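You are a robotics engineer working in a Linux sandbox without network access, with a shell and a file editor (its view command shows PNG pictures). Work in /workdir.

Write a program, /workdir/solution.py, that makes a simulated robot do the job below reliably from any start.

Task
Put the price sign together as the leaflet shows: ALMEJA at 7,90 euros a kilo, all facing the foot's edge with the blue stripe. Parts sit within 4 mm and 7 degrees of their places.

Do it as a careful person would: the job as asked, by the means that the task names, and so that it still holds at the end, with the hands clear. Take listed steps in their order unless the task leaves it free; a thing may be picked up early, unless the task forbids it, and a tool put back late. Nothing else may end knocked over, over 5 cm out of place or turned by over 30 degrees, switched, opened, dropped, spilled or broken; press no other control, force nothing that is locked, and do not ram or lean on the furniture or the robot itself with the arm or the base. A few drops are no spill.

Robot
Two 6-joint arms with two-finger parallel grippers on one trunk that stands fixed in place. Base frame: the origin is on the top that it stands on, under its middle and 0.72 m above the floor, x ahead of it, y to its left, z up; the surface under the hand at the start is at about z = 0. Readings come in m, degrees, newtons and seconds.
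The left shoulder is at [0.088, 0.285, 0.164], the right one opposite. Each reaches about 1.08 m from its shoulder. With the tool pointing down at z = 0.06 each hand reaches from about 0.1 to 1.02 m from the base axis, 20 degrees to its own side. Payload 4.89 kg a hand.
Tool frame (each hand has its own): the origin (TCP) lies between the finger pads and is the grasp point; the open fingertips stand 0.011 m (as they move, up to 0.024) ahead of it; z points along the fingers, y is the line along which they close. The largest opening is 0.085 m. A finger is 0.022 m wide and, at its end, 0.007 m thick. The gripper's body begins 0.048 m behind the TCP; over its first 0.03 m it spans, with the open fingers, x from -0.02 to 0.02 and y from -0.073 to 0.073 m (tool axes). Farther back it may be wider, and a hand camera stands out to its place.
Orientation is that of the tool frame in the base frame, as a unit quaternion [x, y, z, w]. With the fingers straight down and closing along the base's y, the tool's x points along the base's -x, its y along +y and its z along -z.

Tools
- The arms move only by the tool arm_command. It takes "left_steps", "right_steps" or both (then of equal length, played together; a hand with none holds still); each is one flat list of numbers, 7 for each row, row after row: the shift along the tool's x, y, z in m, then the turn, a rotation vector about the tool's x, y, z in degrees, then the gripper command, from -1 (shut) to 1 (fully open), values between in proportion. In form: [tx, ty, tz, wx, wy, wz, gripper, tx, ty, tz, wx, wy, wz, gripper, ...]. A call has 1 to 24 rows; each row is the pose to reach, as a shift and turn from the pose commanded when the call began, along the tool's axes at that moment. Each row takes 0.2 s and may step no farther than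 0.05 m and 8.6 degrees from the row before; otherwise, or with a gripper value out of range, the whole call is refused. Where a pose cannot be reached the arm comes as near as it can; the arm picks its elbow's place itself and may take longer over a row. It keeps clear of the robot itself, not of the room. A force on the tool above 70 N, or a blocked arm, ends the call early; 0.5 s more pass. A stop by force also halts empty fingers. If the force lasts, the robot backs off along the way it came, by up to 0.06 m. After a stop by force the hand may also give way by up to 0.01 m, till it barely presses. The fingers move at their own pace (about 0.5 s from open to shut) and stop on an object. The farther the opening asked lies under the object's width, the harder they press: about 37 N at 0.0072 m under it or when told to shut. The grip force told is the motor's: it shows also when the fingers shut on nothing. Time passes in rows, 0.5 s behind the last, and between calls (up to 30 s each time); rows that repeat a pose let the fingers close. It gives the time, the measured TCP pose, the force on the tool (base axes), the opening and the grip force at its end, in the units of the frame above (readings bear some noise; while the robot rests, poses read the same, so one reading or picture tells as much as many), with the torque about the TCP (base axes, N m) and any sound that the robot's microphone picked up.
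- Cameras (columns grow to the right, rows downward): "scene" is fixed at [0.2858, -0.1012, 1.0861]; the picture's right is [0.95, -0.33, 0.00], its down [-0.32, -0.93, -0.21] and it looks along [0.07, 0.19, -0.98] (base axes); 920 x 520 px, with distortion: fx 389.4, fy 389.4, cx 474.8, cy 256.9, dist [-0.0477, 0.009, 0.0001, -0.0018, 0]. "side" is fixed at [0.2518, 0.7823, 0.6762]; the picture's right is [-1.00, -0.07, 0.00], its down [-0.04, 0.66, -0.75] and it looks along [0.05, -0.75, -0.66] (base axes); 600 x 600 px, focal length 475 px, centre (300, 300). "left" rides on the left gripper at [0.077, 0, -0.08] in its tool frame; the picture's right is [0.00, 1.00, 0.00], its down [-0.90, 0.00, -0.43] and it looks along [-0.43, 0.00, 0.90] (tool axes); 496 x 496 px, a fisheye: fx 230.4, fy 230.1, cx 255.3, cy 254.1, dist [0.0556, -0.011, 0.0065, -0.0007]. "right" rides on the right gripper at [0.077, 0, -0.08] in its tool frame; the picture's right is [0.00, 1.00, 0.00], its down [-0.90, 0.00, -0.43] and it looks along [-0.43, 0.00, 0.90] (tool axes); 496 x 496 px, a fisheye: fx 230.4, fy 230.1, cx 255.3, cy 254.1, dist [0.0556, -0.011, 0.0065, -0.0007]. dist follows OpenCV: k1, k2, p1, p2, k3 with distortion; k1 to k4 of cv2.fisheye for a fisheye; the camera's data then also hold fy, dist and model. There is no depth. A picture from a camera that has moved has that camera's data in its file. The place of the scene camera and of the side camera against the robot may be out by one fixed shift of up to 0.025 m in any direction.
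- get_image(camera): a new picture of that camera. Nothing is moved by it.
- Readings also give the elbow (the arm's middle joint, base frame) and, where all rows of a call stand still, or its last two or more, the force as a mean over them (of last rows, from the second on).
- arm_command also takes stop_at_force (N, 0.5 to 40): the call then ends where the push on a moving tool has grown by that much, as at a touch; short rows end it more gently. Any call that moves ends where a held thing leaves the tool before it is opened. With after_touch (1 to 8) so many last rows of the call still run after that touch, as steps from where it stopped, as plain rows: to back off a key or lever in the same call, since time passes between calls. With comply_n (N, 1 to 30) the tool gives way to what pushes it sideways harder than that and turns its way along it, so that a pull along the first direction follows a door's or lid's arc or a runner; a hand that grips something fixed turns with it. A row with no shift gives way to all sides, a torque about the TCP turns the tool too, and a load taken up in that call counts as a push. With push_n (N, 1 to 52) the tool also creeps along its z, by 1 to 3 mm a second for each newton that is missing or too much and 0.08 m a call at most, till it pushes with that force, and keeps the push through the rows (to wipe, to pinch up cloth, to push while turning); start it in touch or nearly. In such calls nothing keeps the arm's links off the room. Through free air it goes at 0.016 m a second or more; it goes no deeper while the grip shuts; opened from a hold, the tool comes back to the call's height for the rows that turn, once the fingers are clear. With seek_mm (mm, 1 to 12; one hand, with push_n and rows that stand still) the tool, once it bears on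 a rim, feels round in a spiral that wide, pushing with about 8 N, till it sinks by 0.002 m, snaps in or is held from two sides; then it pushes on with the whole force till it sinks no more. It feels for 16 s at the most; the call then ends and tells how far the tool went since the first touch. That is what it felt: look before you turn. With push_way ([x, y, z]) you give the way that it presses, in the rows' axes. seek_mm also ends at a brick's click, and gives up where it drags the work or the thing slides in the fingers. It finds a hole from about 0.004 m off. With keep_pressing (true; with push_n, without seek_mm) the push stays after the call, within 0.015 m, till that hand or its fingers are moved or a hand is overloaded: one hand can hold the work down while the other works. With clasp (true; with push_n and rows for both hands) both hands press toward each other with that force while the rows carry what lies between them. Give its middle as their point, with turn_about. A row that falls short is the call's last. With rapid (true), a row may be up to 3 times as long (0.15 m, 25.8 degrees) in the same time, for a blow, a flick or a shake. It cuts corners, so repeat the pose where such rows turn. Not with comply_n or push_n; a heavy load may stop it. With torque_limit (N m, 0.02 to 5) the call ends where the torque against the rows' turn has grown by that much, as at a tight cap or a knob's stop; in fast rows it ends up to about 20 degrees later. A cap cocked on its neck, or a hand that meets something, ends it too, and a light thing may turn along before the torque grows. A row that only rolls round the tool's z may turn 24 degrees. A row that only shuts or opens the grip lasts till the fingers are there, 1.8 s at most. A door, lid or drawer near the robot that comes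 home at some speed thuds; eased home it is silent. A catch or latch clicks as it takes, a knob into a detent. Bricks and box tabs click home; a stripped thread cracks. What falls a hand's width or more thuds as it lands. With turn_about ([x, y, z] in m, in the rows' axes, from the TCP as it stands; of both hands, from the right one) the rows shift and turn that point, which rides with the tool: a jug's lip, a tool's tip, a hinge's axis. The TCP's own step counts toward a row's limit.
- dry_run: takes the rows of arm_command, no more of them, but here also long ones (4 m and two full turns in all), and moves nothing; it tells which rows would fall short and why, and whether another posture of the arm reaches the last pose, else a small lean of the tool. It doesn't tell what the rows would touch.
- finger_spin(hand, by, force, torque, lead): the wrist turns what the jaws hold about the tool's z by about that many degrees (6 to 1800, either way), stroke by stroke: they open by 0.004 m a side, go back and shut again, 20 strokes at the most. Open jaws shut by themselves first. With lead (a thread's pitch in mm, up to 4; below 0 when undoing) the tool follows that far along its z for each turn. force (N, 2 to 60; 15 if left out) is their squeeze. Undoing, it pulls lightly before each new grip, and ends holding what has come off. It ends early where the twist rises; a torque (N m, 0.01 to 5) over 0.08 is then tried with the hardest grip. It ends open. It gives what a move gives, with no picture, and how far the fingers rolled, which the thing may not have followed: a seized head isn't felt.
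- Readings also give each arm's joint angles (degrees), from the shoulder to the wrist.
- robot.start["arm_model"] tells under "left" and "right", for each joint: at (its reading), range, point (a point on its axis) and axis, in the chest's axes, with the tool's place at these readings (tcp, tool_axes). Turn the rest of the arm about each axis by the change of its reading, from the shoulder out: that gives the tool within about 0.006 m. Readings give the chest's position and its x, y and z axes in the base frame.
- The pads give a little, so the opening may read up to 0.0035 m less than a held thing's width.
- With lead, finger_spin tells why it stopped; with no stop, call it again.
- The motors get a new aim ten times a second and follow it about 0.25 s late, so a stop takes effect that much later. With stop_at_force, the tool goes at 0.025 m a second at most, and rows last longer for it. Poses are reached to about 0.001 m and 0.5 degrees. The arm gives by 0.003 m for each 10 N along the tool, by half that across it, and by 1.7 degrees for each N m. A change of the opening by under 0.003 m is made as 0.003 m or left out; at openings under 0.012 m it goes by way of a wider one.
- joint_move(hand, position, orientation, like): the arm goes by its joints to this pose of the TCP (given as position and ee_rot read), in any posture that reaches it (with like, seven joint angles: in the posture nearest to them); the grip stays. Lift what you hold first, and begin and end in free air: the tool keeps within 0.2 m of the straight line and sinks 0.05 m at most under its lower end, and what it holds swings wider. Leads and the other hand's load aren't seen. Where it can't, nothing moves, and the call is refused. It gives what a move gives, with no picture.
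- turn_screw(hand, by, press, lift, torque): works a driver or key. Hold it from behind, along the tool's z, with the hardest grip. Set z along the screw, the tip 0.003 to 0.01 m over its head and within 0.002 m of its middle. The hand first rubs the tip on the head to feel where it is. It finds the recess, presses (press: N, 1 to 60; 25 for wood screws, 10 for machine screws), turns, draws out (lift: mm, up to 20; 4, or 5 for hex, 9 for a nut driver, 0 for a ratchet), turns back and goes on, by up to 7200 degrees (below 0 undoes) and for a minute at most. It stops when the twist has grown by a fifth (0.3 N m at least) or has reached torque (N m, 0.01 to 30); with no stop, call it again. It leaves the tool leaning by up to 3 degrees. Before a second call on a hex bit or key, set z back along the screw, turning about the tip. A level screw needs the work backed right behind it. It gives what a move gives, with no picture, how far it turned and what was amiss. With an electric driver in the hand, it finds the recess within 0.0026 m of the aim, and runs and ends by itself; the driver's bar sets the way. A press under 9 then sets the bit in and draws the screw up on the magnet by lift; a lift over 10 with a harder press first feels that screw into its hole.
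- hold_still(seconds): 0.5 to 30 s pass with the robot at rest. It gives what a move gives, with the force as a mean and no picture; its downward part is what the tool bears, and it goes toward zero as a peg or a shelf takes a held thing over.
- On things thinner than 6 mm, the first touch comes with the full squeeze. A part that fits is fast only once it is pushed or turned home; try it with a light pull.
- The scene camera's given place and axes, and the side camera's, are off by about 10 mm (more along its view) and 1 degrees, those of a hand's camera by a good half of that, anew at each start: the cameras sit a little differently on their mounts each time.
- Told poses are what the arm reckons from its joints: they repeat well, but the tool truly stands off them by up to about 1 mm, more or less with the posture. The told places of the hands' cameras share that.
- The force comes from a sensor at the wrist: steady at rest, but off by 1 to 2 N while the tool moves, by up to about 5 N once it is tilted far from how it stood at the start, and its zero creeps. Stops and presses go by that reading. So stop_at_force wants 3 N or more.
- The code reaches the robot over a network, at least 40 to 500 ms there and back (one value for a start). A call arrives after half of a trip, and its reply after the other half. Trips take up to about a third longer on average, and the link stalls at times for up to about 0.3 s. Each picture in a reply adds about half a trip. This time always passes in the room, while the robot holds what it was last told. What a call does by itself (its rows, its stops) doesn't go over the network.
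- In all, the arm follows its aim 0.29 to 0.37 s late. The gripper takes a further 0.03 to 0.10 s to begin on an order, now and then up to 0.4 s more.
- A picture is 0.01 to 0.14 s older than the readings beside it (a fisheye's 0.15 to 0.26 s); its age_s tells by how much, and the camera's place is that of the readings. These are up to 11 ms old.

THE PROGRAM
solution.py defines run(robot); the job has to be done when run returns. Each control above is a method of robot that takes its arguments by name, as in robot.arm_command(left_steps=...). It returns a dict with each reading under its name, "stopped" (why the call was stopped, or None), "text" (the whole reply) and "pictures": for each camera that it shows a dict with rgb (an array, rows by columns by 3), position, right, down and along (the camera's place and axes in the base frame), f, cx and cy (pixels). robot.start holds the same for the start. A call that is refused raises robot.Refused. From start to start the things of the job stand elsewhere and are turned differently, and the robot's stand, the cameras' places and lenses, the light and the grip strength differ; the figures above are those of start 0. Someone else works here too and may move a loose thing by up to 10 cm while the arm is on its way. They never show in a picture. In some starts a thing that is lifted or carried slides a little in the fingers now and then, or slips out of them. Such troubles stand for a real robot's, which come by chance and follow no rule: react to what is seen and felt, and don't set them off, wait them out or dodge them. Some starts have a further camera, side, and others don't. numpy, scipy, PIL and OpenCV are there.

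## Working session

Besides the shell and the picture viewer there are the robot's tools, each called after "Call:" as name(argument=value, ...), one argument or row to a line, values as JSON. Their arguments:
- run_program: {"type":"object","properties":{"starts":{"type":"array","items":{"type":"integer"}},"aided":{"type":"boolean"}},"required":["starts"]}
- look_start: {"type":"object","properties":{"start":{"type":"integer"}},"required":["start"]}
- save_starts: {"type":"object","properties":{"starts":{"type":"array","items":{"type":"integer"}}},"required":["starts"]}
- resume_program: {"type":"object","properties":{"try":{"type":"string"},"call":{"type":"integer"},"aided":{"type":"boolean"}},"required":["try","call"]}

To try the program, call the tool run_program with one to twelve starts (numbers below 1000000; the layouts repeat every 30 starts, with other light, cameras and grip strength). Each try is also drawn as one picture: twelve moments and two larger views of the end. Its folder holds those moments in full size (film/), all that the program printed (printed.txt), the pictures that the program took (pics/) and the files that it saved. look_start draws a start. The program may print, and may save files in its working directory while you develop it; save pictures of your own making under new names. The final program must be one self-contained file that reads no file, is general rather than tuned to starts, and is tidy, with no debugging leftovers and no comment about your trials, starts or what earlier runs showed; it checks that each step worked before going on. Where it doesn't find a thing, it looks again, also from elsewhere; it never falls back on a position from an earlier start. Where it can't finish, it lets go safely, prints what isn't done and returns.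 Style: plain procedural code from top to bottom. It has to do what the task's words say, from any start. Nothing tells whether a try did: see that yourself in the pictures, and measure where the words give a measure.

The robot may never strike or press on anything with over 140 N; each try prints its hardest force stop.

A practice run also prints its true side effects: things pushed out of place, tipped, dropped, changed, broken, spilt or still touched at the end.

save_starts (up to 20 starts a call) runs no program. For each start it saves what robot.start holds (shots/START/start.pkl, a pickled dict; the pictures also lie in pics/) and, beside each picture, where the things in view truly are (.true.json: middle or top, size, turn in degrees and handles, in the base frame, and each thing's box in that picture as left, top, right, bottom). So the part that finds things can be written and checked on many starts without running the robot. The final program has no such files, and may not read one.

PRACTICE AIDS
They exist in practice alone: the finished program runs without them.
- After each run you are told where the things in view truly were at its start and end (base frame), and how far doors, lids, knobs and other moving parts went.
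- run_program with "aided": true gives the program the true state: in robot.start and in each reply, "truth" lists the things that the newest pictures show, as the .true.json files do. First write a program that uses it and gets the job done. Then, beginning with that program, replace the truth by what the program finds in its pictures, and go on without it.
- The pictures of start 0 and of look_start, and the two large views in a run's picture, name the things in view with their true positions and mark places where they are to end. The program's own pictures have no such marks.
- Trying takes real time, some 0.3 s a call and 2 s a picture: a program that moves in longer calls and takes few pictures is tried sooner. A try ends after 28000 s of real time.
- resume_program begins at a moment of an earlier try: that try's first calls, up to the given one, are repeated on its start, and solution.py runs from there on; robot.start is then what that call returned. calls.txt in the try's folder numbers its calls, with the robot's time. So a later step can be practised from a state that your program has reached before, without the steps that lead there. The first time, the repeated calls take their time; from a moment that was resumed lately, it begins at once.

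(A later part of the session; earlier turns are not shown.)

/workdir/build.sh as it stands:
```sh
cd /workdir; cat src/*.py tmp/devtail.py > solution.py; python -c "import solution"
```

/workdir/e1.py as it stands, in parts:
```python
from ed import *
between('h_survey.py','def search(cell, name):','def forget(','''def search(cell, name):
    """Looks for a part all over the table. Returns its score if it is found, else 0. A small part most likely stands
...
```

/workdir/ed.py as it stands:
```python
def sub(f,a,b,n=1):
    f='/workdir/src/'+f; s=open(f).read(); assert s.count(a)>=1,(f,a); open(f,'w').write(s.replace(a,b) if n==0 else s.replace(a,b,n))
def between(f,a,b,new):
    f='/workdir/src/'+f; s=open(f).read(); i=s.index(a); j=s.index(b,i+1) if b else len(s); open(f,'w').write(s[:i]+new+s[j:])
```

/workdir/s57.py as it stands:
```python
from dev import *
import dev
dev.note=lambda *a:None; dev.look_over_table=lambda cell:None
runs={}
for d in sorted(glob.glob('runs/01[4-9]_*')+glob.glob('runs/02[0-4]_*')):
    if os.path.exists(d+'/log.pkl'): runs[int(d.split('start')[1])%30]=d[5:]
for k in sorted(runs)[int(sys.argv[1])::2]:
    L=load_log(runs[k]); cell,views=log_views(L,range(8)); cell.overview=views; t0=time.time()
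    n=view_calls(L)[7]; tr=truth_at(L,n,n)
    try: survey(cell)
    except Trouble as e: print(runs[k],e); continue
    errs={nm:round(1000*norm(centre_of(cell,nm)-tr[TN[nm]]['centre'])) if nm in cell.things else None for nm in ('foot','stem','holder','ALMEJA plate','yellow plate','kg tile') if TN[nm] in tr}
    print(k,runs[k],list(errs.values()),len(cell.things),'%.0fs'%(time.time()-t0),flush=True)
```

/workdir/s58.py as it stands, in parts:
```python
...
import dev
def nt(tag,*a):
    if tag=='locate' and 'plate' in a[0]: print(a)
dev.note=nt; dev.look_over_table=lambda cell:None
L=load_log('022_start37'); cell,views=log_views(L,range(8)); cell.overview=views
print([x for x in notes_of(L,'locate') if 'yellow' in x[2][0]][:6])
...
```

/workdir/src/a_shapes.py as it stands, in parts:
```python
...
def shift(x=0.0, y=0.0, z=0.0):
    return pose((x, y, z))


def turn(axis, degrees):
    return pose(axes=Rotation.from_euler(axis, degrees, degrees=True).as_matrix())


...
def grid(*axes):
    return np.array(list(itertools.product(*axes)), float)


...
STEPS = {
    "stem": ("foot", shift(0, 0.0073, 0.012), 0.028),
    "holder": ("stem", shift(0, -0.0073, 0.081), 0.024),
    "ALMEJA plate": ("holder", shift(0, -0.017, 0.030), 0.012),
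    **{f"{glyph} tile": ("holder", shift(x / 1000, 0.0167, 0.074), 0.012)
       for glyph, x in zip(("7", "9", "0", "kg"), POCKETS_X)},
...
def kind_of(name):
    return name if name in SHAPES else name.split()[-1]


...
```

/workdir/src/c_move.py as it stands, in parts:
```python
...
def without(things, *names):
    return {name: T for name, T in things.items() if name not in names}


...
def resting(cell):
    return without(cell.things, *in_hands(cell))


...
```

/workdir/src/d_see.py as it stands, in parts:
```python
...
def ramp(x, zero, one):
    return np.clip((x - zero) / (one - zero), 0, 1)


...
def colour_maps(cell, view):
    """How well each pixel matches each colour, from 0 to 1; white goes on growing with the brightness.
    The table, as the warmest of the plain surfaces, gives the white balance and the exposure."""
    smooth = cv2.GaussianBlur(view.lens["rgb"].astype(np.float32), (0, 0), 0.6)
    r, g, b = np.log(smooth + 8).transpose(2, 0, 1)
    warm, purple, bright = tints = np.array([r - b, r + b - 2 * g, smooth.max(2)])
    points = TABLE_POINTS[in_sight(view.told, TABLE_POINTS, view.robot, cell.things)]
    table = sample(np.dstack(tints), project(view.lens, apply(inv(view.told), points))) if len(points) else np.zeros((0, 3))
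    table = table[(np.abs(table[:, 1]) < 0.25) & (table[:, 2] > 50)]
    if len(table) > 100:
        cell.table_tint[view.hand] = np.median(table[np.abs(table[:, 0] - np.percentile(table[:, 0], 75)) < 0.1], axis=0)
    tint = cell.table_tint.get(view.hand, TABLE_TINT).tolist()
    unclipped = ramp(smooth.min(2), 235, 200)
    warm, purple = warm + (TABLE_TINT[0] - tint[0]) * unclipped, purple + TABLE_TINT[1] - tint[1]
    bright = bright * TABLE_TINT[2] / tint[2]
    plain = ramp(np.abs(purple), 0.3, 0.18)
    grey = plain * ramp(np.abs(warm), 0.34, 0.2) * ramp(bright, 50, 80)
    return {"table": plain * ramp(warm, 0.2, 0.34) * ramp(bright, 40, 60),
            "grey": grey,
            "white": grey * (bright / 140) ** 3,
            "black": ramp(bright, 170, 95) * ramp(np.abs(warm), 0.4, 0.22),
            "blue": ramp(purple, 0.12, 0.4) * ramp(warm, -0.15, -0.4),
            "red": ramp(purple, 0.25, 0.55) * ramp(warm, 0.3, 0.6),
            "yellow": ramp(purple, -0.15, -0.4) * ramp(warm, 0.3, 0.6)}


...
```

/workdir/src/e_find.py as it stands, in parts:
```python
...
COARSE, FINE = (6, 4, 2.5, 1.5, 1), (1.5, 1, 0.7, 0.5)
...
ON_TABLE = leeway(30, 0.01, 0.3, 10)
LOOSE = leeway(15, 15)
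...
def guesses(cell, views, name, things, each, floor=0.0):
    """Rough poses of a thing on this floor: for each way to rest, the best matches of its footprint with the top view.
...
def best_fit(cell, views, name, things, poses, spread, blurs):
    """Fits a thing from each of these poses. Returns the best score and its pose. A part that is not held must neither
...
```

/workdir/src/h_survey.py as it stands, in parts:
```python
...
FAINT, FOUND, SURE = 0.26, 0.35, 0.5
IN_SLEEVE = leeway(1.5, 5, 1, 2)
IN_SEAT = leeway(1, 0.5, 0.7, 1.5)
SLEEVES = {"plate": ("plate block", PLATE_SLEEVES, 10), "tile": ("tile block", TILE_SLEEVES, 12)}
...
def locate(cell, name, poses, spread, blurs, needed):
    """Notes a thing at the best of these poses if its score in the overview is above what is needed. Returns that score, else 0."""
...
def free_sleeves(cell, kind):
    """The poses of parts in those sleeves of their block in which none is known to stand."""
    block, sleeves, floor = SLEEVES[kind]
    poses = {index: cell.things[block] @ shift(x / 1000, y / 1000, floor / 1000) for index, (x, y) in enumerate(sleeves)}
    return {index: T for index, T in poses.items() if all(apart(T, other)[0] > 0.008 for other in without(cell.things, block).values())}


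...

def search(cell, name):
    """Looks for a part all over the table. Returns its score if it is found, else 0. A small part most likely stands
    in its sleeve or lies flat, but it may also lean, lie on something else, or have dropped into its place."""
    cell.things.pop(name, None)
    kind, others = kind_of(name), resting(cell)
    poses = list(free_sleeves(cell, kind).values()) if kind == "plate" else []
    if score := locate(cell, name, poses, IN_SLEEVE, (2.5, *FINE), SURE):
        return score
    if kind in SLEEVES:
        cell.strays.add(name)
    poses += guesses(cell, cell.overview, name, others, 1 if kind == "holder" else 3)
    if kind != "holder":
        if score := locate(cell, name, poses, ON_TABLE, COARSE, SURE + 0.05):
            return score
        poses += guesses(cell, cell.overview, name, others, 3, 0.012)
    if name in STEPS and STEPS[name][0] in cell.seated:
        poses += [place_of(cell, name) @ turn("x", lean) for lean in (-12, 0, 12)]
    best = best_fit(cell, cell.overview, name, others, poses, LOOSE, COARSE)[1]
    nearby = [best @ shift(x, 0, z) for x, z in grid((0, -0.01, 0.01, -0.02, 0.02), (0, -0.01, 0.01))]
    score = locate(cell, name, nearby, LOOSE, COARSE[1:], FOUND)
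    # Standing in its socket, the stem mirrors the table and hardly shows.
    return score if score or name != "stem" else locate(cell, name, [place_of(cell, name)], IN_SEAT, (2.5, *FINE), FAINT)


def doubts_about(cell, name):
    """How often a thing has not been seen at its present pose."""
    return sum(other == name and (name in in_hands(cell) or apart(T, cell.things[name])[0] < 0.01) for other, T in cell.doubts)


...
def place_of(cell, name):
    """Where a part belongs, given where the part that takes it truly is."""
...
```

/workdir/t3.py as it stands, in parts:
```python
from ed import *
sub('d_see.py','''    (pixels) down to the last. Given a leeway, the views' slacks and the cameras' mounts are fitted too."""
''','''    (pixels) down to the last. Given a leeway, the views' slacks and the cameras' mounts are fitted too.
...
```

```bash
cd /workdir && export OMP_NUM_THREADS=1 && python - <<'E'
from ed import *
sub('d_see.py','ramp(purple, -0.15, -0.4) * ramp(warm, 0.3, 0.6)}','ramp(purple, -0.12, -0.3) * ramp(warm, 0.1, 0.3)}')
between('h_survey.py','def search(cell, name):','def doubts_about','''def search_table(cell, name, poses, needed):
    """Looks for a part at these poses and all over the table. A small part most likely lies flat,
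    but it may also lean, lie on something else, or have dropped into its place."""
    kind, others = kind_of(name), without(resting(cell), name)
    poses = poses + guesses(cell, cell.overview, name, others, 1 if kind == "holder" else 3)
    if kind != "holder":
        if score := locate(cell, name, poses, ON_TABLE, COARSE, SURE + 0.05):
            return score
        poses += guesses(cell, cell.overview, name, others, 3, 0.012)
    if name in STEPS and STEPS[name][0] in cell.seated:
        poses += [place_of(cell, name) @ turn("x", lean) for lean in (-12, 0, 12)]
    best = best_fit(cell, cell.overview, name, others, poses, LOOSE, COARSE)[1]
    nearby = [best @ shift(x, 0, z) for x, z in grid((0, -0.01, 0.01, -0.02, 0.02), (0, -0.01, 0.01))]
    return locate(cell, name, nearby, LOOSE, COARSE[1:], needed)


def search(cell, name):
    """Looks for a part: a plate first in the sleeves. Returns its score if it is found, else 0."""
    cell.things.pop(name, None)
    sleeves = list(free_sleeves(cell, "plate").values()) if kind_of(name) == "plate" else []
    score = locate(cell, name, sleeves, IN_SLEEVE, (2.5, *FINE), FOUND)
    if score < SURE and (elsewhere := search_table(cell, name, sleeves, max(FOUND, score + 0.05))):
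        cell.strays |= {name} if kind_of(name) in SLEEVES else set()
        return elsewhere
    # Standing in its socket, the stem mirrors the table and hardly shows.
    return score if name != "stem" else locate(cell, name, [place_of(cell, name)], IN_SEAT, (2.5, *FINE), FAINT)


''')
E
sh build.sh; python s58.py | head -8; python - <<'E'
s=open('/workdir/s57.py').read()
s=s.replace("dev.note=lambda *a:None;","""SC=[]
def nt(tag,*a):
    if tag=='locate' and a[2] and 'block' not in a[0] and 'unread' not in a[0] and a[1]>0.2: SC.append(f'{a[0][:4]}{a[1]:.2f}')
dev.note=nt;""").replace("flush=True)","' '.join(SC),flush=True); SC.clear()")
open('/workdir/s57.py','w').write(s)
E
(python s57.py 0 > tmp/o1.txt 2>&1 &); python s57.py 1 > tmp/o2.txt 2>&1; sleep 10; sort -n tmp/o1.txt tmp/o2.txt
```

```text
[]
('plate block', np.float64(0.7211791810618055), 1)
('yellow plate', np.float64(0.6399695762844924), 2)
('ALMEJA plate', np.float64(0.4743078813572643), 1)
('ALMEJA plate', np.float64(0.4616802159379539), 43)
('ALMEJA plate', np.float64(0.3811590067572398), 15)
{'name': 'mussel name plate', 'centre': [0.435, -0.263, 0.033], 'size': [0.17, 0.006, 0.046], 'yaw': -89.0, 'tilt': 0, 'foot_top_z': [0.01, 0.056]}
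namespace(whole=np.float64(0.6765879929786686), least=np.float64(0.6058735034691032), score=np.float64(0.6402552129511442), points=np.float64(301.99999999999994))
0 024_start30 [0, 1, 2, 1, 1, 1] 14 20s foot0.47 foot0.47 leaf0.71 hold0.60 kg t0.75 yell0.55 ALME0.54 stem0.70
1 018_start1 [1, 4, 2, 2, 3, 2] 14 24s foot0.72 leaf0.62 hold0.64 kg t0.63 yell0.54 ALME0.54 stem0.53 stem0.63
2 022_start32 [2, 1, 1, 1, 1, 3] 14 19s foot0.69 leaf0.62 hold0.68 kg t0.65 yell0.66 ALME0.74 stem0.68
3 022_start33 [1, 2, 3, 2, 2, 2] 14 18s foot0.73 leaf0.68 hold0.69 kg t0.71 yell0.75 ALME0.63 stem0.64
4 021_start4 [2, 1, 0, 0, 1, 1] 14 19s foot0.75 leaf0.60 hold0.71 kg t0.60 yell0.68 ALME0.78 stem0.56
5 022_start35 [1, 0, 2, 2, 1, 1] 14 24s foot0.65 leaf0.64 hold0.67 kg t0.61 yell0.72 ALME0.77 stem0.49 stem0.53
6 022_start36 [2, 1, 1, 1, 1, 2] 14 19s foot0.71 leaf0.72 hold0.70 kg t0.62 yell0.73 ALME0.65 stem0.69
7 022_start37 [2, 1, 2, 2, 2, 2] 14 33s foot0.78 leaf0.67 hold0.77 kg t0.64 yell0.64 ALME0.47 ALME0.46 ALME0.38 stem0.70
8 020_start8 [1, 2, 2, 1, 2, 1] 14 19s foot0.73 leaf0.66 hold0.71 kg t0.71 yell0.80 ALME0.69 stem0.56
9 023_start39 [1, 2, 2, 3, 3, 1] 14 18s foot0.69 leaf0.60 hold0.61 kg t0.64 yell0.71 ALME0.57 stem0.61
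10 019_start10 [1, 1, 0, 1, 3, 2] 14 18s foot0.67 leaf0.63 hold0.76 kg t0.58 yell0.70 ALME0.66 stem0.58
11 022_start41 [1, 1, 1, 3, 2, 1] 14 44s foot0.67 leaf0.63 hold0.69 kg t0.65 yell0.73 ALME0.28 ALME0.35 ALME0.87 stem0.59
12 023_start42 [1, 1, 3, 2, 2, 1] 14 18s foot0.72 leaf0.71 hold0.64 kg t0.60 yell0.71 ALME0.57 stem0.57
13 019_start13 [0, 1, 2, 1, 2, 2] 14 18s foot0.72 leaf0.58 hold0.70 kg t0.70 yell0.72 ALME0.67 stem0.61
14 023_start44 [1, 1, 1, 2, 1, 2] 14 17s foot0.71 leaf0.70 hold0.64 kg t0.67 yell0.71 ALME0.63 stem0.64
15 023_start45 [2, 2, 1, 1, 1, 1] 14 18s foot0.71 leaf0.70 hold0.74 kg t0.70 yell0.77 ALME0.59 stem0.64
16 023_start46 [2, 1, 1, 3, 1, 1] 14 17s foot0.81 leaf0.71 hold0.70 kg t0.59 yell0.76 ALME0.60 stem0.56
17 023_start47 [1, 2, 2, 2, 2, 2] 14 19s foot0.56 leaf0.59 hold0.60 kg t0.56 yell0.78 ALME0.64 stem0.62
18 017_start18 [2, 0, 1, 1, 2, 2] 14 18s foot0.56 leaf0.77 hold0.64 kg t0.58 yell0.72 ALME0.71 stem0.60
19 021_start19 [2, 1, 2, 2, 2, 1] 14 17s foot0.76 leaf0.61 hold0.72 kg t0.63 yell0.79 ALME0.74 stem0.66
20 020_start20 [0, 1, 1, 1, 1, 0] 14 18s foot0.61 leaf0.67 hold0.71 kg t0.73 yell0.78 ALME0.70 stem0.65
21 017_start21 [1, 1, 2, 1, 2, 2] 14 19s foot0.69 leaf0.59 hold0.72 kg t0.62 yell0.76 ALME0.65 stem0.61
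22 024_start52 [2, 2, 2, 2, 3, 1] 14 18s foot0.72 leaf0.70 hold0.73 kg t0.68 yell0.79 ALME0.63 stem0.64
23 017_start23 [1, 1, 2, 2, 2, 1] 14 17s foot0.72 leaf0.71 hold0.75 kg t0.67 yell0.77 ALME0.80 stem0.57
24 017_start24 [0, 1, 1, 2, 2, 2] 14 18s foot0.72 leaf0.64 hold0.69 kg t0.67 yell0.70 ALME0.68 stem0.56
25 024_start55 [2, 2, 4, 2, 2, 1] 14 15s foot0.65 leaf0.75 hold0.76 kg t0.64 yell0.82 ALME0.71 stem0.60
26 018_start26 [2, 1, 1, 2, 2, 1] 14 18s foot0.67 leaf0.76 hold0.71 kg t0.66 yell0.75 ALME0.73 stem0.57
27 018_start27 [1, 1, 1, 1, 2, 1] 14 16s foot0.65 leaf0.64 hold0.74 kg t0.70 yell0.77 ALME0.86 stem0.65
28 024_start58 [1, 1, 1, 4, 1, 1] 14 17s foot0.68 leaf0.77 hold0.67 kg t0.62 yell0.71 ALME0.61 stem0.64
29 018_start29 [1, 3, 3, 2, 3, 1] 14 17s foot0.76 leaf0.70 hold0.70 kg t0.71 yell0.65 ALME0.58 stem0.59
```

```bash
cd /workdir && sh build.sh && cp -r src bak/src_025
```

```text
(no output)
```

Call:
run_program(
  starts=[60,61,68,70,73,78,79,80,81,83,84,86],
  aided=true,
)

```text
start 60: the program ran to its end; ended at 627 s after 263 calls; force stops 0; side effects: none; picture: runs/025_start60/film.png
truly, at the start (base frame, m): sign foot middle [0.311, 0.051, 0.02], turned -175.0 degrees; sign stem middle [0.246, -0.069, 0.006], turned -124.0 degrees; tile holder middle [0.208, -0.255, 0.039], turned -61.0 degrees; clam name plate middle [0.432, -0.229, 0.033], turned -91.0 degrees; seven tile middle [0.307, 0.22, 0.044], turned -63.0 degrees; nine tile middle [0.383, 0.258, 0.044], turned -63.0 degrees; zero tile middle [0.198, 0.248, 0.044], turned -63.0 degrees; kilo tile middle [0.274, 0.286, 0.044], turned -63.0 degrees; two tile middle [0.35, 0.324, 0.044], turned -63.0 degrees; leaflet middle [0.575, 0.195, 0.133],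 turned -102.0 degrees; mussel name plate middle [0.347, -0.227, 0.033], turned -91.0 degrees; tile block middle [0.29, 0.253, 0.011], turned -63.0 degrees; plate block middle [0.337, -0.227, 0.02], turned -91.0 degrees; four tile middle [0.231, 0.182, 0.044], turned -63.0 degrees
truly, at the end (base frame, m): sign foot middle [0.311, 0.051, 0.02], turned -175.0 degrees; sign stem middle [0.312, 0.043, 0.065], turned -175.0 degrees; tile holder middle [0.311, 0.05, 0.136], turned -176.0 degrees; clam name plate middle [0.31, 0.067, 0.146], turned -176.0 degrees; seven tile middle [0.38, 0.038, 0.199], turned -175.0 degrees; nine tile middle [0.335, 0.035, 0.199], turned -176.0 degrees; zero tile middle [0.29, 0.031, 0.199], turned -176.0 degrees; kilo tile middle [0.246, 0.028, 0.199], turned -176.0 degrees; two tile middle [0.352, 0.319, 0.044], turned -68.0 degrees; leaflet middle [0.575, 0.195, 0.133], turned -102.0 degrees; mussel name plate middle [0.347, -0.227, 0.033], turned -91.0 degrees; plate block middle [0.337, -0.227, 0.02], turned -91.0 degrees; tile block middle [0.287, 0.253, 0.011], turned -68.0 degrees
The sign is put together.
cpu 83 pics 74 calls 263

start 61: the program ran to its end; ended at 1020 s after 328 calls; force stops 0; side effects: none; picture: runs/025_start61/film.png
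truly, at the start (base frame, m): sign foot middle [0.256, -0.053, 0.02], turned -178.0 degrees; sign stem middle [0.182, -0.15, 0.006], turned -87.0 degrees; tile holder middle [0.227, -0.22, 0.043], turned 112.0 degrees; clam name plate middle [0.378, -0.396, 0.033], turned -105.0 degrees; seven tile middle [0.244, 0.101, 0.044], turned -75.0 degrees; nine tile middle [0.326, 0.123, 0.044], turned -75.0 degrees; zero tile middle [0.143, 0.15, 0.044], turned -75.0 degrees; kilo tile middle [0.225, 0.173, 0.044], turned -75.0 degrees; leaflet middle [0.613, -0.149, 0.133], turned -93.0 degrees; two tile middle [0.307, 0.195, 0.044], turned -75.0 degrees; mussel name plate middle [0.296, -0.373, 0.033], turned -105.0 degrees; plate block middle [0.286, -0.37, 0.02], turned -105.0 degrees
truly, at the end (base frame, m): sign foot middle [0.177, -0.058, 0.02], turned -179.0 degrees; sign stem middle [0.177, -0.066, 0.065], turned 1.0 degrees; tile holder middle [0.177, -0.059, 0.136], turned -179.0 degrees; clam name plate middle [0.176, -0.043, 0.146], turned -179.0 degrees; seven tile middle [0.245, -0.075, 0.199], turned -178.0 degrees; nine tile middle [0.2, -0.076, 0.199], turned -179.0 degrees; zero tile middle [0.155, -0.077, 0.199], turned -179.0 degrees; kilo tile middle [0.11, -0.078, 0.199], turned -179.0 degrees; mussel name plate middle [0.295, -0.373, 0.033], turned -105.0 degrees; leaflet middle [0.613, -0.149, 0.133], turned -93.0 degrees; plate block middle [0.286, -0.37, 0.02], turned -105.0 degrees; two tile middle [0.302, 0.197, 0.044], turned -74.0 degrees
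the foot has been moved.
The sign is put together.
cpu 121 pics 93 calls 328

start 68: the program ran to its end; ended at 1080 s after 342 calls; force stops 0; side effects: none; picture: runs/025_start68/film.png
truly, at the start (base frame, m): sign foot middle [0.199, -0.042, 0.02], turned -7.0 degrees; sign stem middle [0.246, -0.173, 0.006], turned -95.0 degrees; tile holder middle [0.181, -0.263, 0.028], turned 41.0 degrees; clam name plate middle [0.434, -0.417, 0.033], turned -103.0 degrees; seven tile middle [0.257, 0.139, 0.044], turned -109.0 degrees; nine tile middle [0.338, 0.112, 0.044], turned -109.0 degrees; zero tile middle [0.201, 0.237, 0.044], turned -109.0 degrees; kilo tile middle [0.281, 0.209, 0.044], turned -109.0 degrees; two tile middle [0.362, 0.182, 0.044], turned -109.0 degrees; leaflet middle [0.57, -0.008, 0.133], turned -85.0 degrees; tile block middle [0.269, 0.174, 0.011], turned -109.0 degrees; mussel name plate middle [0.351, -0.398, 0.033], turned -103.0 degrees; plate block middle [0.341, -0.395, 0.02], turned -103.0 degrees; four tile middle [0.177, 0.167, 0.044], turned -109.0 degrees
truly, at the end (base frame, m): sign foot middle [0.199, -0.042, 0.02], turned -7.0 degrees; sign stem middle [0.2, -0.035, 0.065], turned -7.0 degrees; tile holder middle [0.199, -0.042, 0.136], turned -7.0 degrees; clam name plate middle [0.197, -0.059, 0.146], turned -7.0 degrees; seven tile middle [0.134, -0.017, 0.199], turned -7.0 degrees; nine tile middle [0.179, -0.023, 0.199], turned -7.0 degrees; zero tile middle [0.224, -0.028, 0.199], turned -7.0 degrees; kilo tile middle [0.268, -0.033, 0.199], turned -7.0 degrees; mussel name plate middle [0.351, -0.398, 0.033], turned -103.0 degrees; plate block middle [0.341, -0.395, 0.02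], turned -103.0 degrees; two tile middle [0.363, 0.193, 0.044], turned -106.0 degrees
the holder is not where it should be.
The sign is put together.
cpu 132 pics 97 calls 342

start 70: the program ran to its end; ended at 763 s after 294 calls; force stops 0; side effects: none; picture: runs/025_start70/film.png
truly, at the start (base frame, m): sign foot middle [0.342, -0.058, 0.02], turned 44.0 degrees; sign stem middle [0.354, -0.193, 0.006], turned -98.0 degrees; tile holder middle [0.267, -0.204, 0.02], turned -177.0 degrees; clam name plate middle [0.499, -0.365, 0.033], turned -84.0 degrees; seven tile middle [0.281, 0.127, 0.044], turned -96.0 degrees; nine tile middle [0.365, 0.118, 0.044], turned -96.0 degrees; zero tile middle [0.204, 0.209, 0.044], turned -96.0 degrees; kilo tile middle [0.289, 0.2, 0.044], turned -96.0 degrees; leaflet middle [0.605, -0.012, 0.133], turned -87.0 degrees; mussel name plate middle [0.414, -0.373, 0.033], turned -84.0 degrees; two tile middle [0.373, 0.191, 0.044], turned -96.0 degrees; plate block middle [0.404, -0.374, 0.02], turned -84.0 degrees
truly, at the end (base frame, m): sign foot middle [0.342, -0.058, 0.02], turned 44.0 degrees; sign stem middle [0.337, -0.052, 0.065], turned 44.0 degrees; tile holder middle [0.342, -0.058, 0.136], turned 44.0 degrees; clam name plate middle [0.354, -0.07, 0.146], turned 44.0 degrees; seven tile middle [0.282, -0.092, 0.199], turned 44.0 degrees; nine tile middle [0.314, -0.061, 0.199], turned 44.0 degrees; zero tile middle [0.347, -0.03, 0.199], turned 44.0 degrees; kilo tile middle [0.378, 0.001, 0.199], turned 44.0 degrees; mussel name plate middle [0.415, -0.373, 0.033], turned -84.0 degrees; plate block middle [0.406, -0.374, 0.02], turned -84.0 degrees; two tile middle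 [0.372, 0.191, 0.044], turned -96.0 degrees
The sign is put together.
cpu 98 pics 84 calls 294

start 73: the program ran to its end; ended at 1003 s after 357 calls; force stops 0; side effects: none; picture: runs/025_start73/film.png
truly, at the start (base frame, m): sign foot middle [0.324, 0.016, 0.02], turned -4.0 degrees; sign stem middle [0.317, -0.091, 0.006], turned -78.0 degrees; tile holder middle [0.269, -0.316, 0.036], turned -98.0 degrees; clam name plate middle [0.416, -0.268, 0.033], turned -100.0 degrees; seven tile middle [0.286, 0.14, 0.044], turned -90.0 degrees; nine tile middle [0.371, 0.141, 0.044], turned -90.0 degrees; zero tile middle [0.201, 0.214, 0.044], turned -90.0 degrees; kilo tile middle [0.286, 0.214, 0.044], turned -90.0 degrees; leaflet middle [0.596, 0.011, 0.133], turned -87.0 degrees; two tile middle [0.371, 0.215, 0.044], turned -90.0 degrees; mussel name plate middle [0.336, -0.253, 0.033], turned -100.0 degrees; tile block middle [0.286, 0.177, 0.011], turned -90.0 degrees; plate block middle [0.322, -0.251, 0.02], turned -100.0 degrees; four tile middle [0.201, 0.14, 0.044], turned -90.0 degrees
truly, at the end (base frame, m): sign foot middle [0.324, 0.016, 0.02], turned -4.0 degrees; sign stem middle [0.325, 0.024, 0.065], turned 176.0 degrees; tile holder middle [0.325, 0.016, 0.136], turned -4.0 degrees; clam name plate middle [0.324, -0.001, 0.146], turned -4.0 degrees; seven tile middle [0.259, 0.038, 0.199], turned -4.0 degrees; nine tile middle [0.304, 0.034, 0.199], turned -4.0 degrees; zero tile middle [0.349, 0.031, 0.199], turned -4.0 degrees; kilo tile middle [0.393, 0.028, 0.199], turned -4.0 degrees; two tile middle [0.371, 0.215, 0.044], turned -90.0 degrees; mussel name plate middle [0.336, -0.253, 0.033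], turned -100.0 degrees; plate block middle [0.322, -0.251, 0.02], turned -100.0 degrees
the stem slipped out of the right hand.
the stem slipped out of the left hand.
the left hand did not get the stem.
the stem has slid in the fingers.
The sign is put together.
cpu 130 pics 107 calls 357

start 78: the program ran to its end; ended at 731 s after 261 calls; force stops 0; side effects: none; picture: runs/025_start78/film.png
truly, at the start (base frame, m): sign foot middle [0.28, 0.035, 0.02], turned 158.0 degrees; sign stem middle [0.298, -0.089, 0.006], turned -87.0 degrees; tile holder middle [0.174, -0.297, 0.043], turned -93.0 degrees; clam name plate middle [0.423, -0.237, 0.033], turned -93.0 degrees; seven tile middle [0.346, 0.222, 0.044], turned -98.0 degrees; nine tile middle [0.43, 0.21, 0.044], turned -98.0 degrees; zero tile middle [0.272, 0.308, 0.044], turned -98.0 degrees; kilo tile middle [0.356, 0.296, 0.044], turned -98.0 degrees; leaflet middle [0.619, 0.13, 0.133], turned -93.0 degrees; two tile middle [0.441, 0.283, 0.044], turned -98.0 degrees; tile block middle [0.351, 0.259, 0.011], turned -98.0 degrees; four tile middle [0.262, 0.235, 0.044], turned -98.0 degrees; mussel name plate middle [0.339, -0.233, 0.033], turned -93.0 degrees; plate block middle [0.329, -0.232, 0.02], turned -93.0 degrees
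truly, at the end (base frame, m): sign foot middle [0.28, 0.035, 0.02], turned 158.0 degrees; sign stem middle [0.277, 0.028, 0.065], turned 158.0 degrees; tile holder middle [0.279, 0.035, 0.136], turned 158.0 degrees; clam name plate middle [0.286, 0.05, 0.146], turned 158.0 degrees; seven tile middle [0.335, -0.006, 0.199], turned 158.0 degrees; nine tile middle [0.294, 0.011, 0.199], turned 158.0 degrees; zero tile middle [0.252, 0.027, 0.199], turned 158.0 degrees; kilo tile middle [0.211, 0.044, 0.199], turned 158.0 degrees; two tile middle [0.44, 0.284, 0.044], turned -98.0 degrees; mussel name plate middle [0.339, -0.233, 0.033], turned -93.0 degrees; tile block middle [0.35, 0.259, 0.011], turned -98.0 degrees; leaflet middle [0.619, 0.13, 0.133], turned -93.0 degrees; plate block middle [0.329, -0.232, 0.02], turned -93.0 degrees; four tile middle [0.261, 0.234, 0.044], turned -98.0 degrees
The sign is put together.
cpu 97 pics 76 calls 261

start 79: the program ran to its end; ended at 654 s after 258 calls; force stops 0; side effects: none; picture: runs/025_start79/film.png
truly, at the start (base frame, m): sign foot middle [0.292, 0.077, 0.02], turned -172.0 degrees; sign stem middle [0.284, -0.064, 0.006], turned -118.0 degrees; tile holder middle [0.196, -0.158, 0.033], turned -47.0 degrees; clam name plate middle [0.367, -0.285, 0.033], turned -95.0 degrees; seven tile middle [0.314, 0.209, 0.044], turned -84.0 degrees; nine tile middle [0.399, 0.218, 0.044], turned -84.0 degrees; zero tile middle [0.222, 0.273, 0.044], turned -84.0 degrees; kilo tile middle [0.306, 0.282, 0.044], turned -84.0 degrees; leaflet middle [0.589, -0.006, 0.133], turned -94.0 degrees; two tile middle [0.391, 0.292, 0.044], turned -84.0 degrees; tile block middle [0.31, 0.245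, 0.011], turned -84.0 degrees; four tile middle [0.23, 0.199, 0.044], turned -84.0 degrees; mussel name plate middle [0.282, -0.277, 0.033], turned -95.0 degrees; plate block middle [0.272, -0.276, 0.02], turned -95.0 degrees
truly, at the end (base frame, m): sign foot middle [0.292, 0.077, 0.02], turned -172.0 degrees; sign stem middle [0.293, 0.07, 0.065], turned -172.0 degrees; tile holder middle [0.292, 0.077, 0.136], turned -172.0 degrees; clam name plate middle [0.289, 0.094, 0.146], turned -172.0 degrees; seven tile middle [0.361, 0.07, 0.199], turned -172.0 degrees; nine tile middle [0.316, 0.063, 0.199], turned -172.0 degrees; zero tile middle [0.272, 0.057, 0.199], turned -172.0 degrees; kilo tile middle [0.228, 0.051, 0.199], turned -172.0 degrees; two tile middle [0.392, 0.292, 0.044], turned -84.0 degrees; mussel name plate middle [0.282, -0.277, 0.033], turned -95.0 degrees; tile block middle [0.312, 0.245, 0.011], turned -84.0 degrees; plate block middle [0.272, -0.276, 0.02], turned -95.0 degrees
The sign is put together.
cpu 93 pics 75 calls 258

start 80: the program ran to its end; ended at 617 s after 253 calls; force stops 0; side effects: none; picture: runs/025_start80/film.png
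truly, at the start (base frame, m): sign foot middle [0.355, 0.009, 0.02], turned -173.0 degrees; sign stem middle [0.339, -0.093, 0.006], turned -89.0 degrees; tile holder middle [0.068, -0.171, 0.024], turned 87.0 degrees; clam name plate middle [0.362, -0.306, 0.033], turned -112.0 degrees; seven tile middle [0.301, 0.209, 0.044], turned -57.0 degrees; nine tile middle [0.373, 0.255, 0.044], turned -57.0 degrees; zero tile middle [0.19, 0.225, 0.044], turned -57.0 degrees; kilo tile middle [0.261, 0.271, 0.044], turned -57.0 degrees; leaflet middle [0.599, 0.181, 0.133], turned -87.0 degrees; two tile middle [0.333, 0.317, 0.044], turned -57.0 degrees; tile block middle [0.281, 0.24, 0.011], turned -57.0 degrees; four tile middle [0.23, 0.163, 0.044], turned -57.0 degrees
truly, at the end (base frame, m): sign foot middle [0.355, 0.009, 0.02], turned -173.0 degrees; sign stem middle [0.356, 0.002, 0.065], turned -173.0 degrees; tile holder middle [0.355, 0.009, 0.136], turned -173.0 degrees; clam name plate middle [0.353, 0.025, 0.146], turned -173.0 degrees; seven tile middle [0.423, 0.0, 0.199], turned -173.0 degrees; nine tile middle [0.379, -0.005, 0.199], turned -173.0 degrees; zero tile middle [0.334, -0.011, 0.199], turned -173.0 degrees; kilo tile middle [0.289, -0.016, 0.199], turned -173.0 degrees; two tile middle [0.333, 0.317, 0.044], turned -57.0 degrees; leaflet middle [0.599, 0.181, 0.133], turned -87.0 degrees; mussel name plate middle [0.284, -0.273, 0.033], turned -112.0 degrees; plate block middle [0.274, -0.27, 0.02], turned -112.0 degrees; tile block middle [0.281, 0.24, 0.011], turned -57.0 degrees
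The sign is put together.
cpu 87 pics 76 calls 253

start 81: the program ran to its end; ended at 705 s after 269 calls; force stops 0; side effects: none; picture: runs/025_start81/film.png
truly, at the start (base frame, m): sign foot middle [0.43, 0.046, 0.02], turned -108.0 degrees; sign stem middle [0.204, -0.069, 0.006], turned -78.0 degrees; tile holder middle [0.235, -0.271, 0.053], turned 120.0 degrees; clam name plate middle [0.434, -0.262, 0.033], turned -102.0 degrees; seven tile middle [0.323, 0.238, 0.044], turned -112.0 degrees; nine tile middle [0.402, 0.206, 0.044], turned -112.0 degrees; zero tile middle [0.272, 0.338, 0.044], turned -112.0 degrees; kilo tile middle [0.351, 0.307, 0.044], turned -112.0 degrees; leaflet middle [0.631, 0.012, 0.133], turned -89.0 degrees; two tile middle [0.43, 0.275, 0.044], turned -112.0 degrees; mussel name plate middle [0.351, -0.244, 0.033], turned -102.0 degrees; tile block middle [0.337, 0.272, 0.011], turned -112.0 degrees; plate block middle [0.341, -0.242, 0.02], turned -102.0 degrees; four tile middle [0.245, 0.27, 0.044], turned -112.0 degrees
truly, at the end (base frame, m): sign foot middle [0.43, 0.046, 0.02], turned -108.0 degrees; sign stem middle [0.437, 0.044, 0.065], turned -108.0 degrees; tile holder middle [0.431, 0.046, 0.136], turned -107.0 degrees; clam name plate middle [0.415, 0.052, 0.146], turned -107.0 degrees; seven tile middle [0.467, 0.105, 0.199], turned -107.0 degrees; nine tile middle [0.454, 0.062, 0.199], turned -107.0 degrees; zero tile middle [0.44, 0.02, 0.199], turned -107.0 degrees; kilo tile middle [0.427, -0.023, 0.199], turned -107.0 degrees; two tile middle [0.428, 0.276, 0.044], turned -112.0 degrees; mussel name plate middle [0.351, -0.244, 0.033], turned -102.0 degrees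; tile block middle [0.336, 0.273, 0.011], turned -112.0 degrees; plate block middle [0.341, -0.242, 0.02], turned -102.0 degrees; four tile middle [0.243, 0.27, 0.044], turned -112.0 degrees
The sign is put together.
cpu 92 pics 77 calls 269

start 83: the program ran to its end; ended at 1586 s after 469 calls; force stops 0; side effects: none; picture: runs/025_start83/film.png
truly, at the start (base frame, m): sign foot middle [0.227, -0.043, 0.02], turned 5.0 degrees; sign stem middle [0.258, -0.149, 0.006], turned -100.0 degrees; tile holder middle [0.191, -0.225, 0.02], turned -5.0 degrees; clam name plate middle [0.406, -0.315, 0.033], turned -86.0 degrees; seven tile middle [0.29, 0.103, 0.044], turned -79.0 degrees; nine tile middle [0.373, 0.119, 0.044], turned -79.0 degrees; zero tile middle [0.192, 0.16, 0.044], turned -79.0 degrees; kilo tile middle [0.276, 0.176, 0.044], turned -79.0 degrees; leaflet middle [0.557, 0.127, 0.133], turned -88.0 degrees; mussel name plate middle [0.321, -0.322, 0.033], turned -86.0 degrees; two tile middle [0.359, 0.192, 0.044], turned -79.0 degrees; plate block middle [0.311, -0.322, 0.02], turned -86.0 degrees
truly, at the end (base frame, m): sign foot middle [0.227, -0.043, 0.02], turned 5.0 degrees; sign stem middle [0.227, -0.036, 0.065], turned 4.0 degrees; tile holder middle [0.227, -0.043, 0.136], turned 4.0 degrees; clam name plate middle [0.406, -0.315, 0.033], turned -86.0 degrees; seven tile middle [0.29, 0.103, 0.044], turned -79.0 degrees; nine tile middle [0.373, 0.119, 0.044], turned -79.0 degrees; zero tile middle [0.192, 0.16, 0.044], turned -79.0 degrees; kilo tile middle [0.276, 0.176, 0.044], turned -79.0 degrees; mussel name plate middle [0.321, -0.322, 0.033], turned -86.0 degrees; plate block middle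 [0.311, -0.322, 0.02], turned -86.0 degrees; leaflet middle [0.557, 0.127, 0.133], turned -88.0 degrees; two tile middle [0.359, 0.192, 0.044], turned -79.0 degrees
the stem is not where it should be.
the ALMEJA plate is not where it should be.
the ALMEJA plate is not where it should be.
the ALMEJA plate is not to be seen.
the ALMEJA plate is not where it should be.
the ALMEJA plate is the other way up.
the ALMEJA plate is the other way up.
the ALMEJA plate is out of reach.
the ALMEJA plate is not where it should be.
the ALMEJA plate is not to be seen.
the ALMEJA plate is the other way up.
the ALMEJA plate is not where it should be.
the ALMEJA plate is not where it should be.
Not done: ALMEJA plate, 7 tile, 9 tile, 0 tile, kg tile.
cpu 421 pics 158 calls 469

start 84: the program ran to its end; ended at 877 s after 292 calls; force stops 0; side effects: none; picture: runs/025_start84/film.png
truly, at the start (base frame, m): sign foot middle [0.265, -0.009, 0.02], turned 63.0 degrees; sign stem middle [0.263, -0.157, 0.006], turned -93.0 degrees; tile holder middle [0.447, -0.094, 0.043], turned -85.0 degrees; clam name plate middle [0.424, -0.321, 0.033], turned -96.0 degrees; seven tile middle [0.328, 0.177, 0.044], turned -103.0 degrees; nine tile middle [0.411, 0.158, 0.044], turned -103.0 degrees; zero tile middle [0.261, 0.268, 0.044], turned -103.0 degrees; kilo tile middle [0.344, 0.249, 0.044], turned -103.0 degrees; leaflet middle [0.621, -0.001, 0.133], turned -89.0 degrees; two tile middle [0.427, 0.231, 0.044], turned -103.0 degrees; tile block middle [0.336, 0.213, 0.011], turned -103.0 degrees; four tile middle [0.245, 0.196, 0.044], turned -103.0 degrees; mussel name plate middle [0.34, -0.312, 0.033], turned -96.0 degrees; plate block middle [0.33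, -0.311, 0.02], turned -96.0 degrees
truly, at the end (base frame, m): sign foot middle [0.364, -0.005, 0.02], turned 63.0 degrees; sign stem middle [0.358, -0.002, 0.065], turned -117.0 degrees; tile holder middle [0.364, -0.005, 0.136], turned 63.0 degrees; clam name plate middle [0.379, -0.013, 0.146], turned 63.0 degrees; seven tile middle [0.318, -0.057, 0.199], turned 62.0 degrees; nine tile middle [0.339, -0.017, 0.199], turned 63.0 degrees; zero tile middle [0.36, 0.023, 0.199], turned 63.0 degrees; kilo tile middle [0.381, 0.063, 0.199], turned 63.0 degrees; two tile middle [0.427, 0.231, 0.044], turned -102.0 degrees; mussel name plate middle [0.34, -0.312, 0.033], turned -96.0 degrees; plate block middle [0.33, -0.311, 0.02], turned -96.0 degrees; tile block middle [0.336, 0.213, 0.011], turned -102.0 degrees
the foot is not where it should be.
The sign is put together.
cpu 126 pics 89 calls 292

start 86: the program ran to its end; ended at 707 s after 266 calls; force stops 0; side effects: none; picture: runs/025_start86/film.png
truly, at the start (base frame, m): sign foot middle [0.214, 0.08, 0.02], turned 173.0 degrees; sign stem middle [0.376, -0.049, 0.006], turned -75.0 degrees; tile holder middle [0.547, -0.282, 0.043], turned 84.0 degrees; clam name plate middle [0.484, -0.263, 0.033], turned -86.0 degrees; seven tile middle [0.367, 0.216, 0.044], turned -89.0 degrees; nine tile middle [0.452, 0.217, 0.044], turned -89.0 degrees; zero tile middle [0.281, 0.289, 0.044], turned -89.0 degrees; kilo tile middle [0.366, 0.29, 0.044], turned -89.0 degrees; two tile middle [0.451, 0.291, 0.044], turned -89.0 degrees; leaflet middle [0.61, 0.109, 0.133], turned -94.0 degrees; tile block middle [0.366, 0.253, 0.011], turned -89.0 degrees; four tile middle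 [0.282, 0.215, 0.044], turned -89.0 degrees; mussel name plate middle [0.399, -0.269, 0.033], turned -86.0 degrees; plate block middle [0.389, -0.27, 0.02], turned -86.0 degrees
truly, at the end (base frame, m): sign foot middle [0.214, 0.08, 0.02], turned 173.0 degrees; sign stem middle [0.213, 0.073, 0.065], turned -7.0 degrees; tile holder middle [0.214, 0.08, 0.136], turned 173.0 degrees; clam name plate middle [0.216, 0.097, 0.146], turned 173.0 degrees; seven tile middle [0.278, 0.055, 0.199], turned 173.0 degrees; nine tile middle [0.234, 0.06, 0.199], turned 173.0 degrees; zero tile middle [0.19, 0.066, 0.199], turned 173.0 degrees; kilo tile middle [0.145, 0.072, 0.199], turned 173.0 degrees; two tile middle [0.451, 0.291, 0.044], turned -90.0 degrees; mussel name plate middle [0.4, -0.269, 0.033], turned -86.0 degrees; plate block middle [0.39, -0.27, 0.02], turned -86.0 degrees; tile block middle [0.367, 0.253, 0.011], turned -90.0 degrees; four tile middle [0.282, 0.215, 0.044], turned -90.0 degrees; leaflet middle [0.61, 0.109, 0.133], turned -94.0 degrees
The sign is put together.
cpu 88 pics 77 calls 266
```

```bash
cd /workdir && export OMP_NUM_THREADS=1; cut -c1-230 runs/025_start83/notes.txt | head -40; cat s36.py
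```

```text
#34 plan stem right w24 at[ 0  2 52] lean0 => w24 at[ 0 -3 73] lean15
#37 TROUBLE foot:0.75 leaflet:0.68 holder:0.77 ALMEJA plate:0.26 ALMEJA plate:0.35 ALMEJA plate:0.30 stem:0.60 foot:0.70/0.61 settle:0.62/0.62/1 settle:0.01/0.01/0 stem:0.04/0.00
Trying again: the stem is not where it should be.
#56 plan stem right w24 at[ 0 -4 53] lean60 -> w24 at[ 0 -4 53] lean150
#63 closed stem 0.0007918 0.024 0.024 foot:0.73 leaflet:0.71 holder:0.78 stem:0.03 ALMEJA plate:0.24 ALMEJA plate:0.36 ALMEJA plate:0.43 stem:0.70 settle:0.71/0.70/0 settle:0.49/0.59/3 stem:0.72/0.33 ~tile block:0.64/0.63 ~foot:0.
#71 held stem [0.2, 2.0, 1.9, -0.7, -0.1, 1.9]
#71 high stem [-1.5, 0.9, 72.1, -0.8, 0.2, 2.1] stem:0.46/0.41 foot:0.67/0.57 ~tile block:0.67/0.64 ~foot:0.48/0.42 ~plate block:0.52/0.52 ~holder:0.79/0.80
#77 held stem [0.3, -0.5, 0.5, 0.5, 0.1, -0.7]
#77 low stem [-0.1, 0.3, 35.6, 0.7, 0.1, -1.0] stem:0.47/0.46 foot:0.59/0.51
#79 aim 0 0 0.001127
#83 done stem [0.3, 0.5, 0.9, -0.0, -0.1, -0.2] foot:0.59/0.51 stem:0.45/0.39
#83 plan holder right w32 at[ 0  2 12] lean19 => w13 at[ 0 17 60] lean0
#89 closed holder 0.000416 0.0323 0.0324 holder:0.81/0.84 ~plate block:0.70/0.61 ~holder:0.81/0.84
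#101 held holder [0.7, 0.3, 1.7, 0.2, -0.0, 0.1]
#104 closed holder 0.0008305 0.0128 0.013 holder:0.65/0.66
#113 held holder [-0.1, 0.8, 0.7, 0.0, 0.1, 0.0]
#113 high holder [-0.0, 3.0, 71.2, 0.3, 0.4, 0.1] holder:0.66/0.66 foot:0.73/0.75 ~tile block:0.61/0.48 ~foot:0.74/0.74 ~plate block:0.68/0.67
#121 held holder [0.3, -0.4, -0.4, -0.0, -0.0, 0.0]
#121 low holder [1.0, -0.5, 31.3, -0.0, -0.5, 0.2] holder:0.70/0.66 foot:0.73/0.72
#123 aim 0 0 0.001302
#127 done holder [0.1, 0.8, 1.0, -0.1, 0.0, -0.3] foot:0.70/0.66 holder:0.71/0.67
#131 TROUBLE wayup:0.27/0.29 ALMEJA plate:0.45/0.20
Trying again: the ALMEJA plate is not where it should be.
#171 TROUBLE foot:0.67 leaflet:0.65 ALMEJA plate:0.26 ALMEJA plate:0.23 ALMEJA plate:0.30 ALMEJA plate:0.27 ALMEJA plate:0.23 ALMEJA plate:0.30 ALMEJA plate:0.27 ALMEJA plate:0.32 ALMEJA plate:0.38 ALMEJA plate:0.46 wayup:0.01/0.0
Trying again: the ALMEJA plate is not where it should be.
#210 TROUBLE foot:0.66 leaflet:0.65 ALMEJA plate:0.00 ALMEJA plate:0.25 ALMEJA plate:0.30 ALMEJA plate:0.23 ALMEJA plate:0.25 ALMEJA plate:0.30 ALMEJA plate:0.23 ALMEJA plate:0.29 ALMEJA plate:0.31 ALMEJA plate:0.32
Trying again: the ALMEJA plate is not to be seen.
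#256 TROUBLE foot:0.69 leaflet:0.64 ALMEJA plate:0.26 ALMEJA plate:0.38 ALMEJA plate:0.31 ALMEJA plate:0.26 ALMEJA plate:0.38 ALMEJA plate:0.31 ALMEJA plate:0.27 ALMEJA plate:0.35 ALMEJA plate:0.36 wayup:0.07/0.03 ALMEJA plate:0.4
Trying again: the ALMEJA plate is not where it should be.
#278 TROUBLE foot:0.64 leaflet:0.71 ALMEJA plate:0.26 ALMEJA plate:0.27 ALMEJA plate:0.39 ALMEJA plate:0.44 wayup:0.32/0.39
Trying again: the ALMEJA plate is the other way up.
#282 TROUBLE wayup:0.24/0.26
Trying again: the ALMEJA plate is the other way up.
#304 print ALMEJA plate 7.347 foot:0.71 leaflet:0.64 ALMEJA plate:0.05 ALMEJA plate:0.28 ALMEJA plate:0.41 ALMEJA plate:0.44 wayup:0.31/0.29 ALMEJA plate:0.41/0.22
#304 TROUBLE
Trying again: the ALMEJA plate is out of reach.
#346 TROUBLE foot:0.65 leaflet:0.69 ALMEJA plate:0.33 ALMEJA plate:0.06 ALMEJA plate:0.37 ALMEJA plate:0.30 ALMEJA plate:0.06 ALMEJA plate:0.37 ALMEJA plate:0.30 ALMEJA plate:0.27 ALMEJA plate:0.30 ALMEJA plate:0.43 settle:0.22/0.
Trying again: the ALMEJA plate is not where it should be.
#388 TROUBLE foot:0.67 leaflet:0.71 ALMEJA plate:0.00 ALMEJA plate:0.32 ALMEJA plate:0.38 ALMEJA plate:0.33 ALMEJA plate:0.32 ALMEJA plate:0.38 ALMEJA plate:0.33 ALMEJA plate:0.30 ALMEJA plate:0.26 ALMEJA plate:0.34
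Trying again: the ALMEJA plate is not to be seen.
# s36.py RUN NAME CALL... : crops of the last fit of NAME at or before each call
from dev import *
L=load_log(sys.argv[1]); name=sys.argv[2]; ims=[]; lab=[]
for n in map(int,sys.argv[3:]):
    k=max(k for k,f in enumerate(L.fits) if f['call']<=n and name in f['leeways'])
    cell,views,f=log_fit(L,k)
    for v,i in zip(views,f['views']): ims.append(crop(cell,v,{name:cell.things[name]},name,330)); lab.append(f'#{f["call"]} v{i} {v.hand[0]}')
sheet(ims,min(4,len(ims)),'tmp/s.png',1,lab)
```

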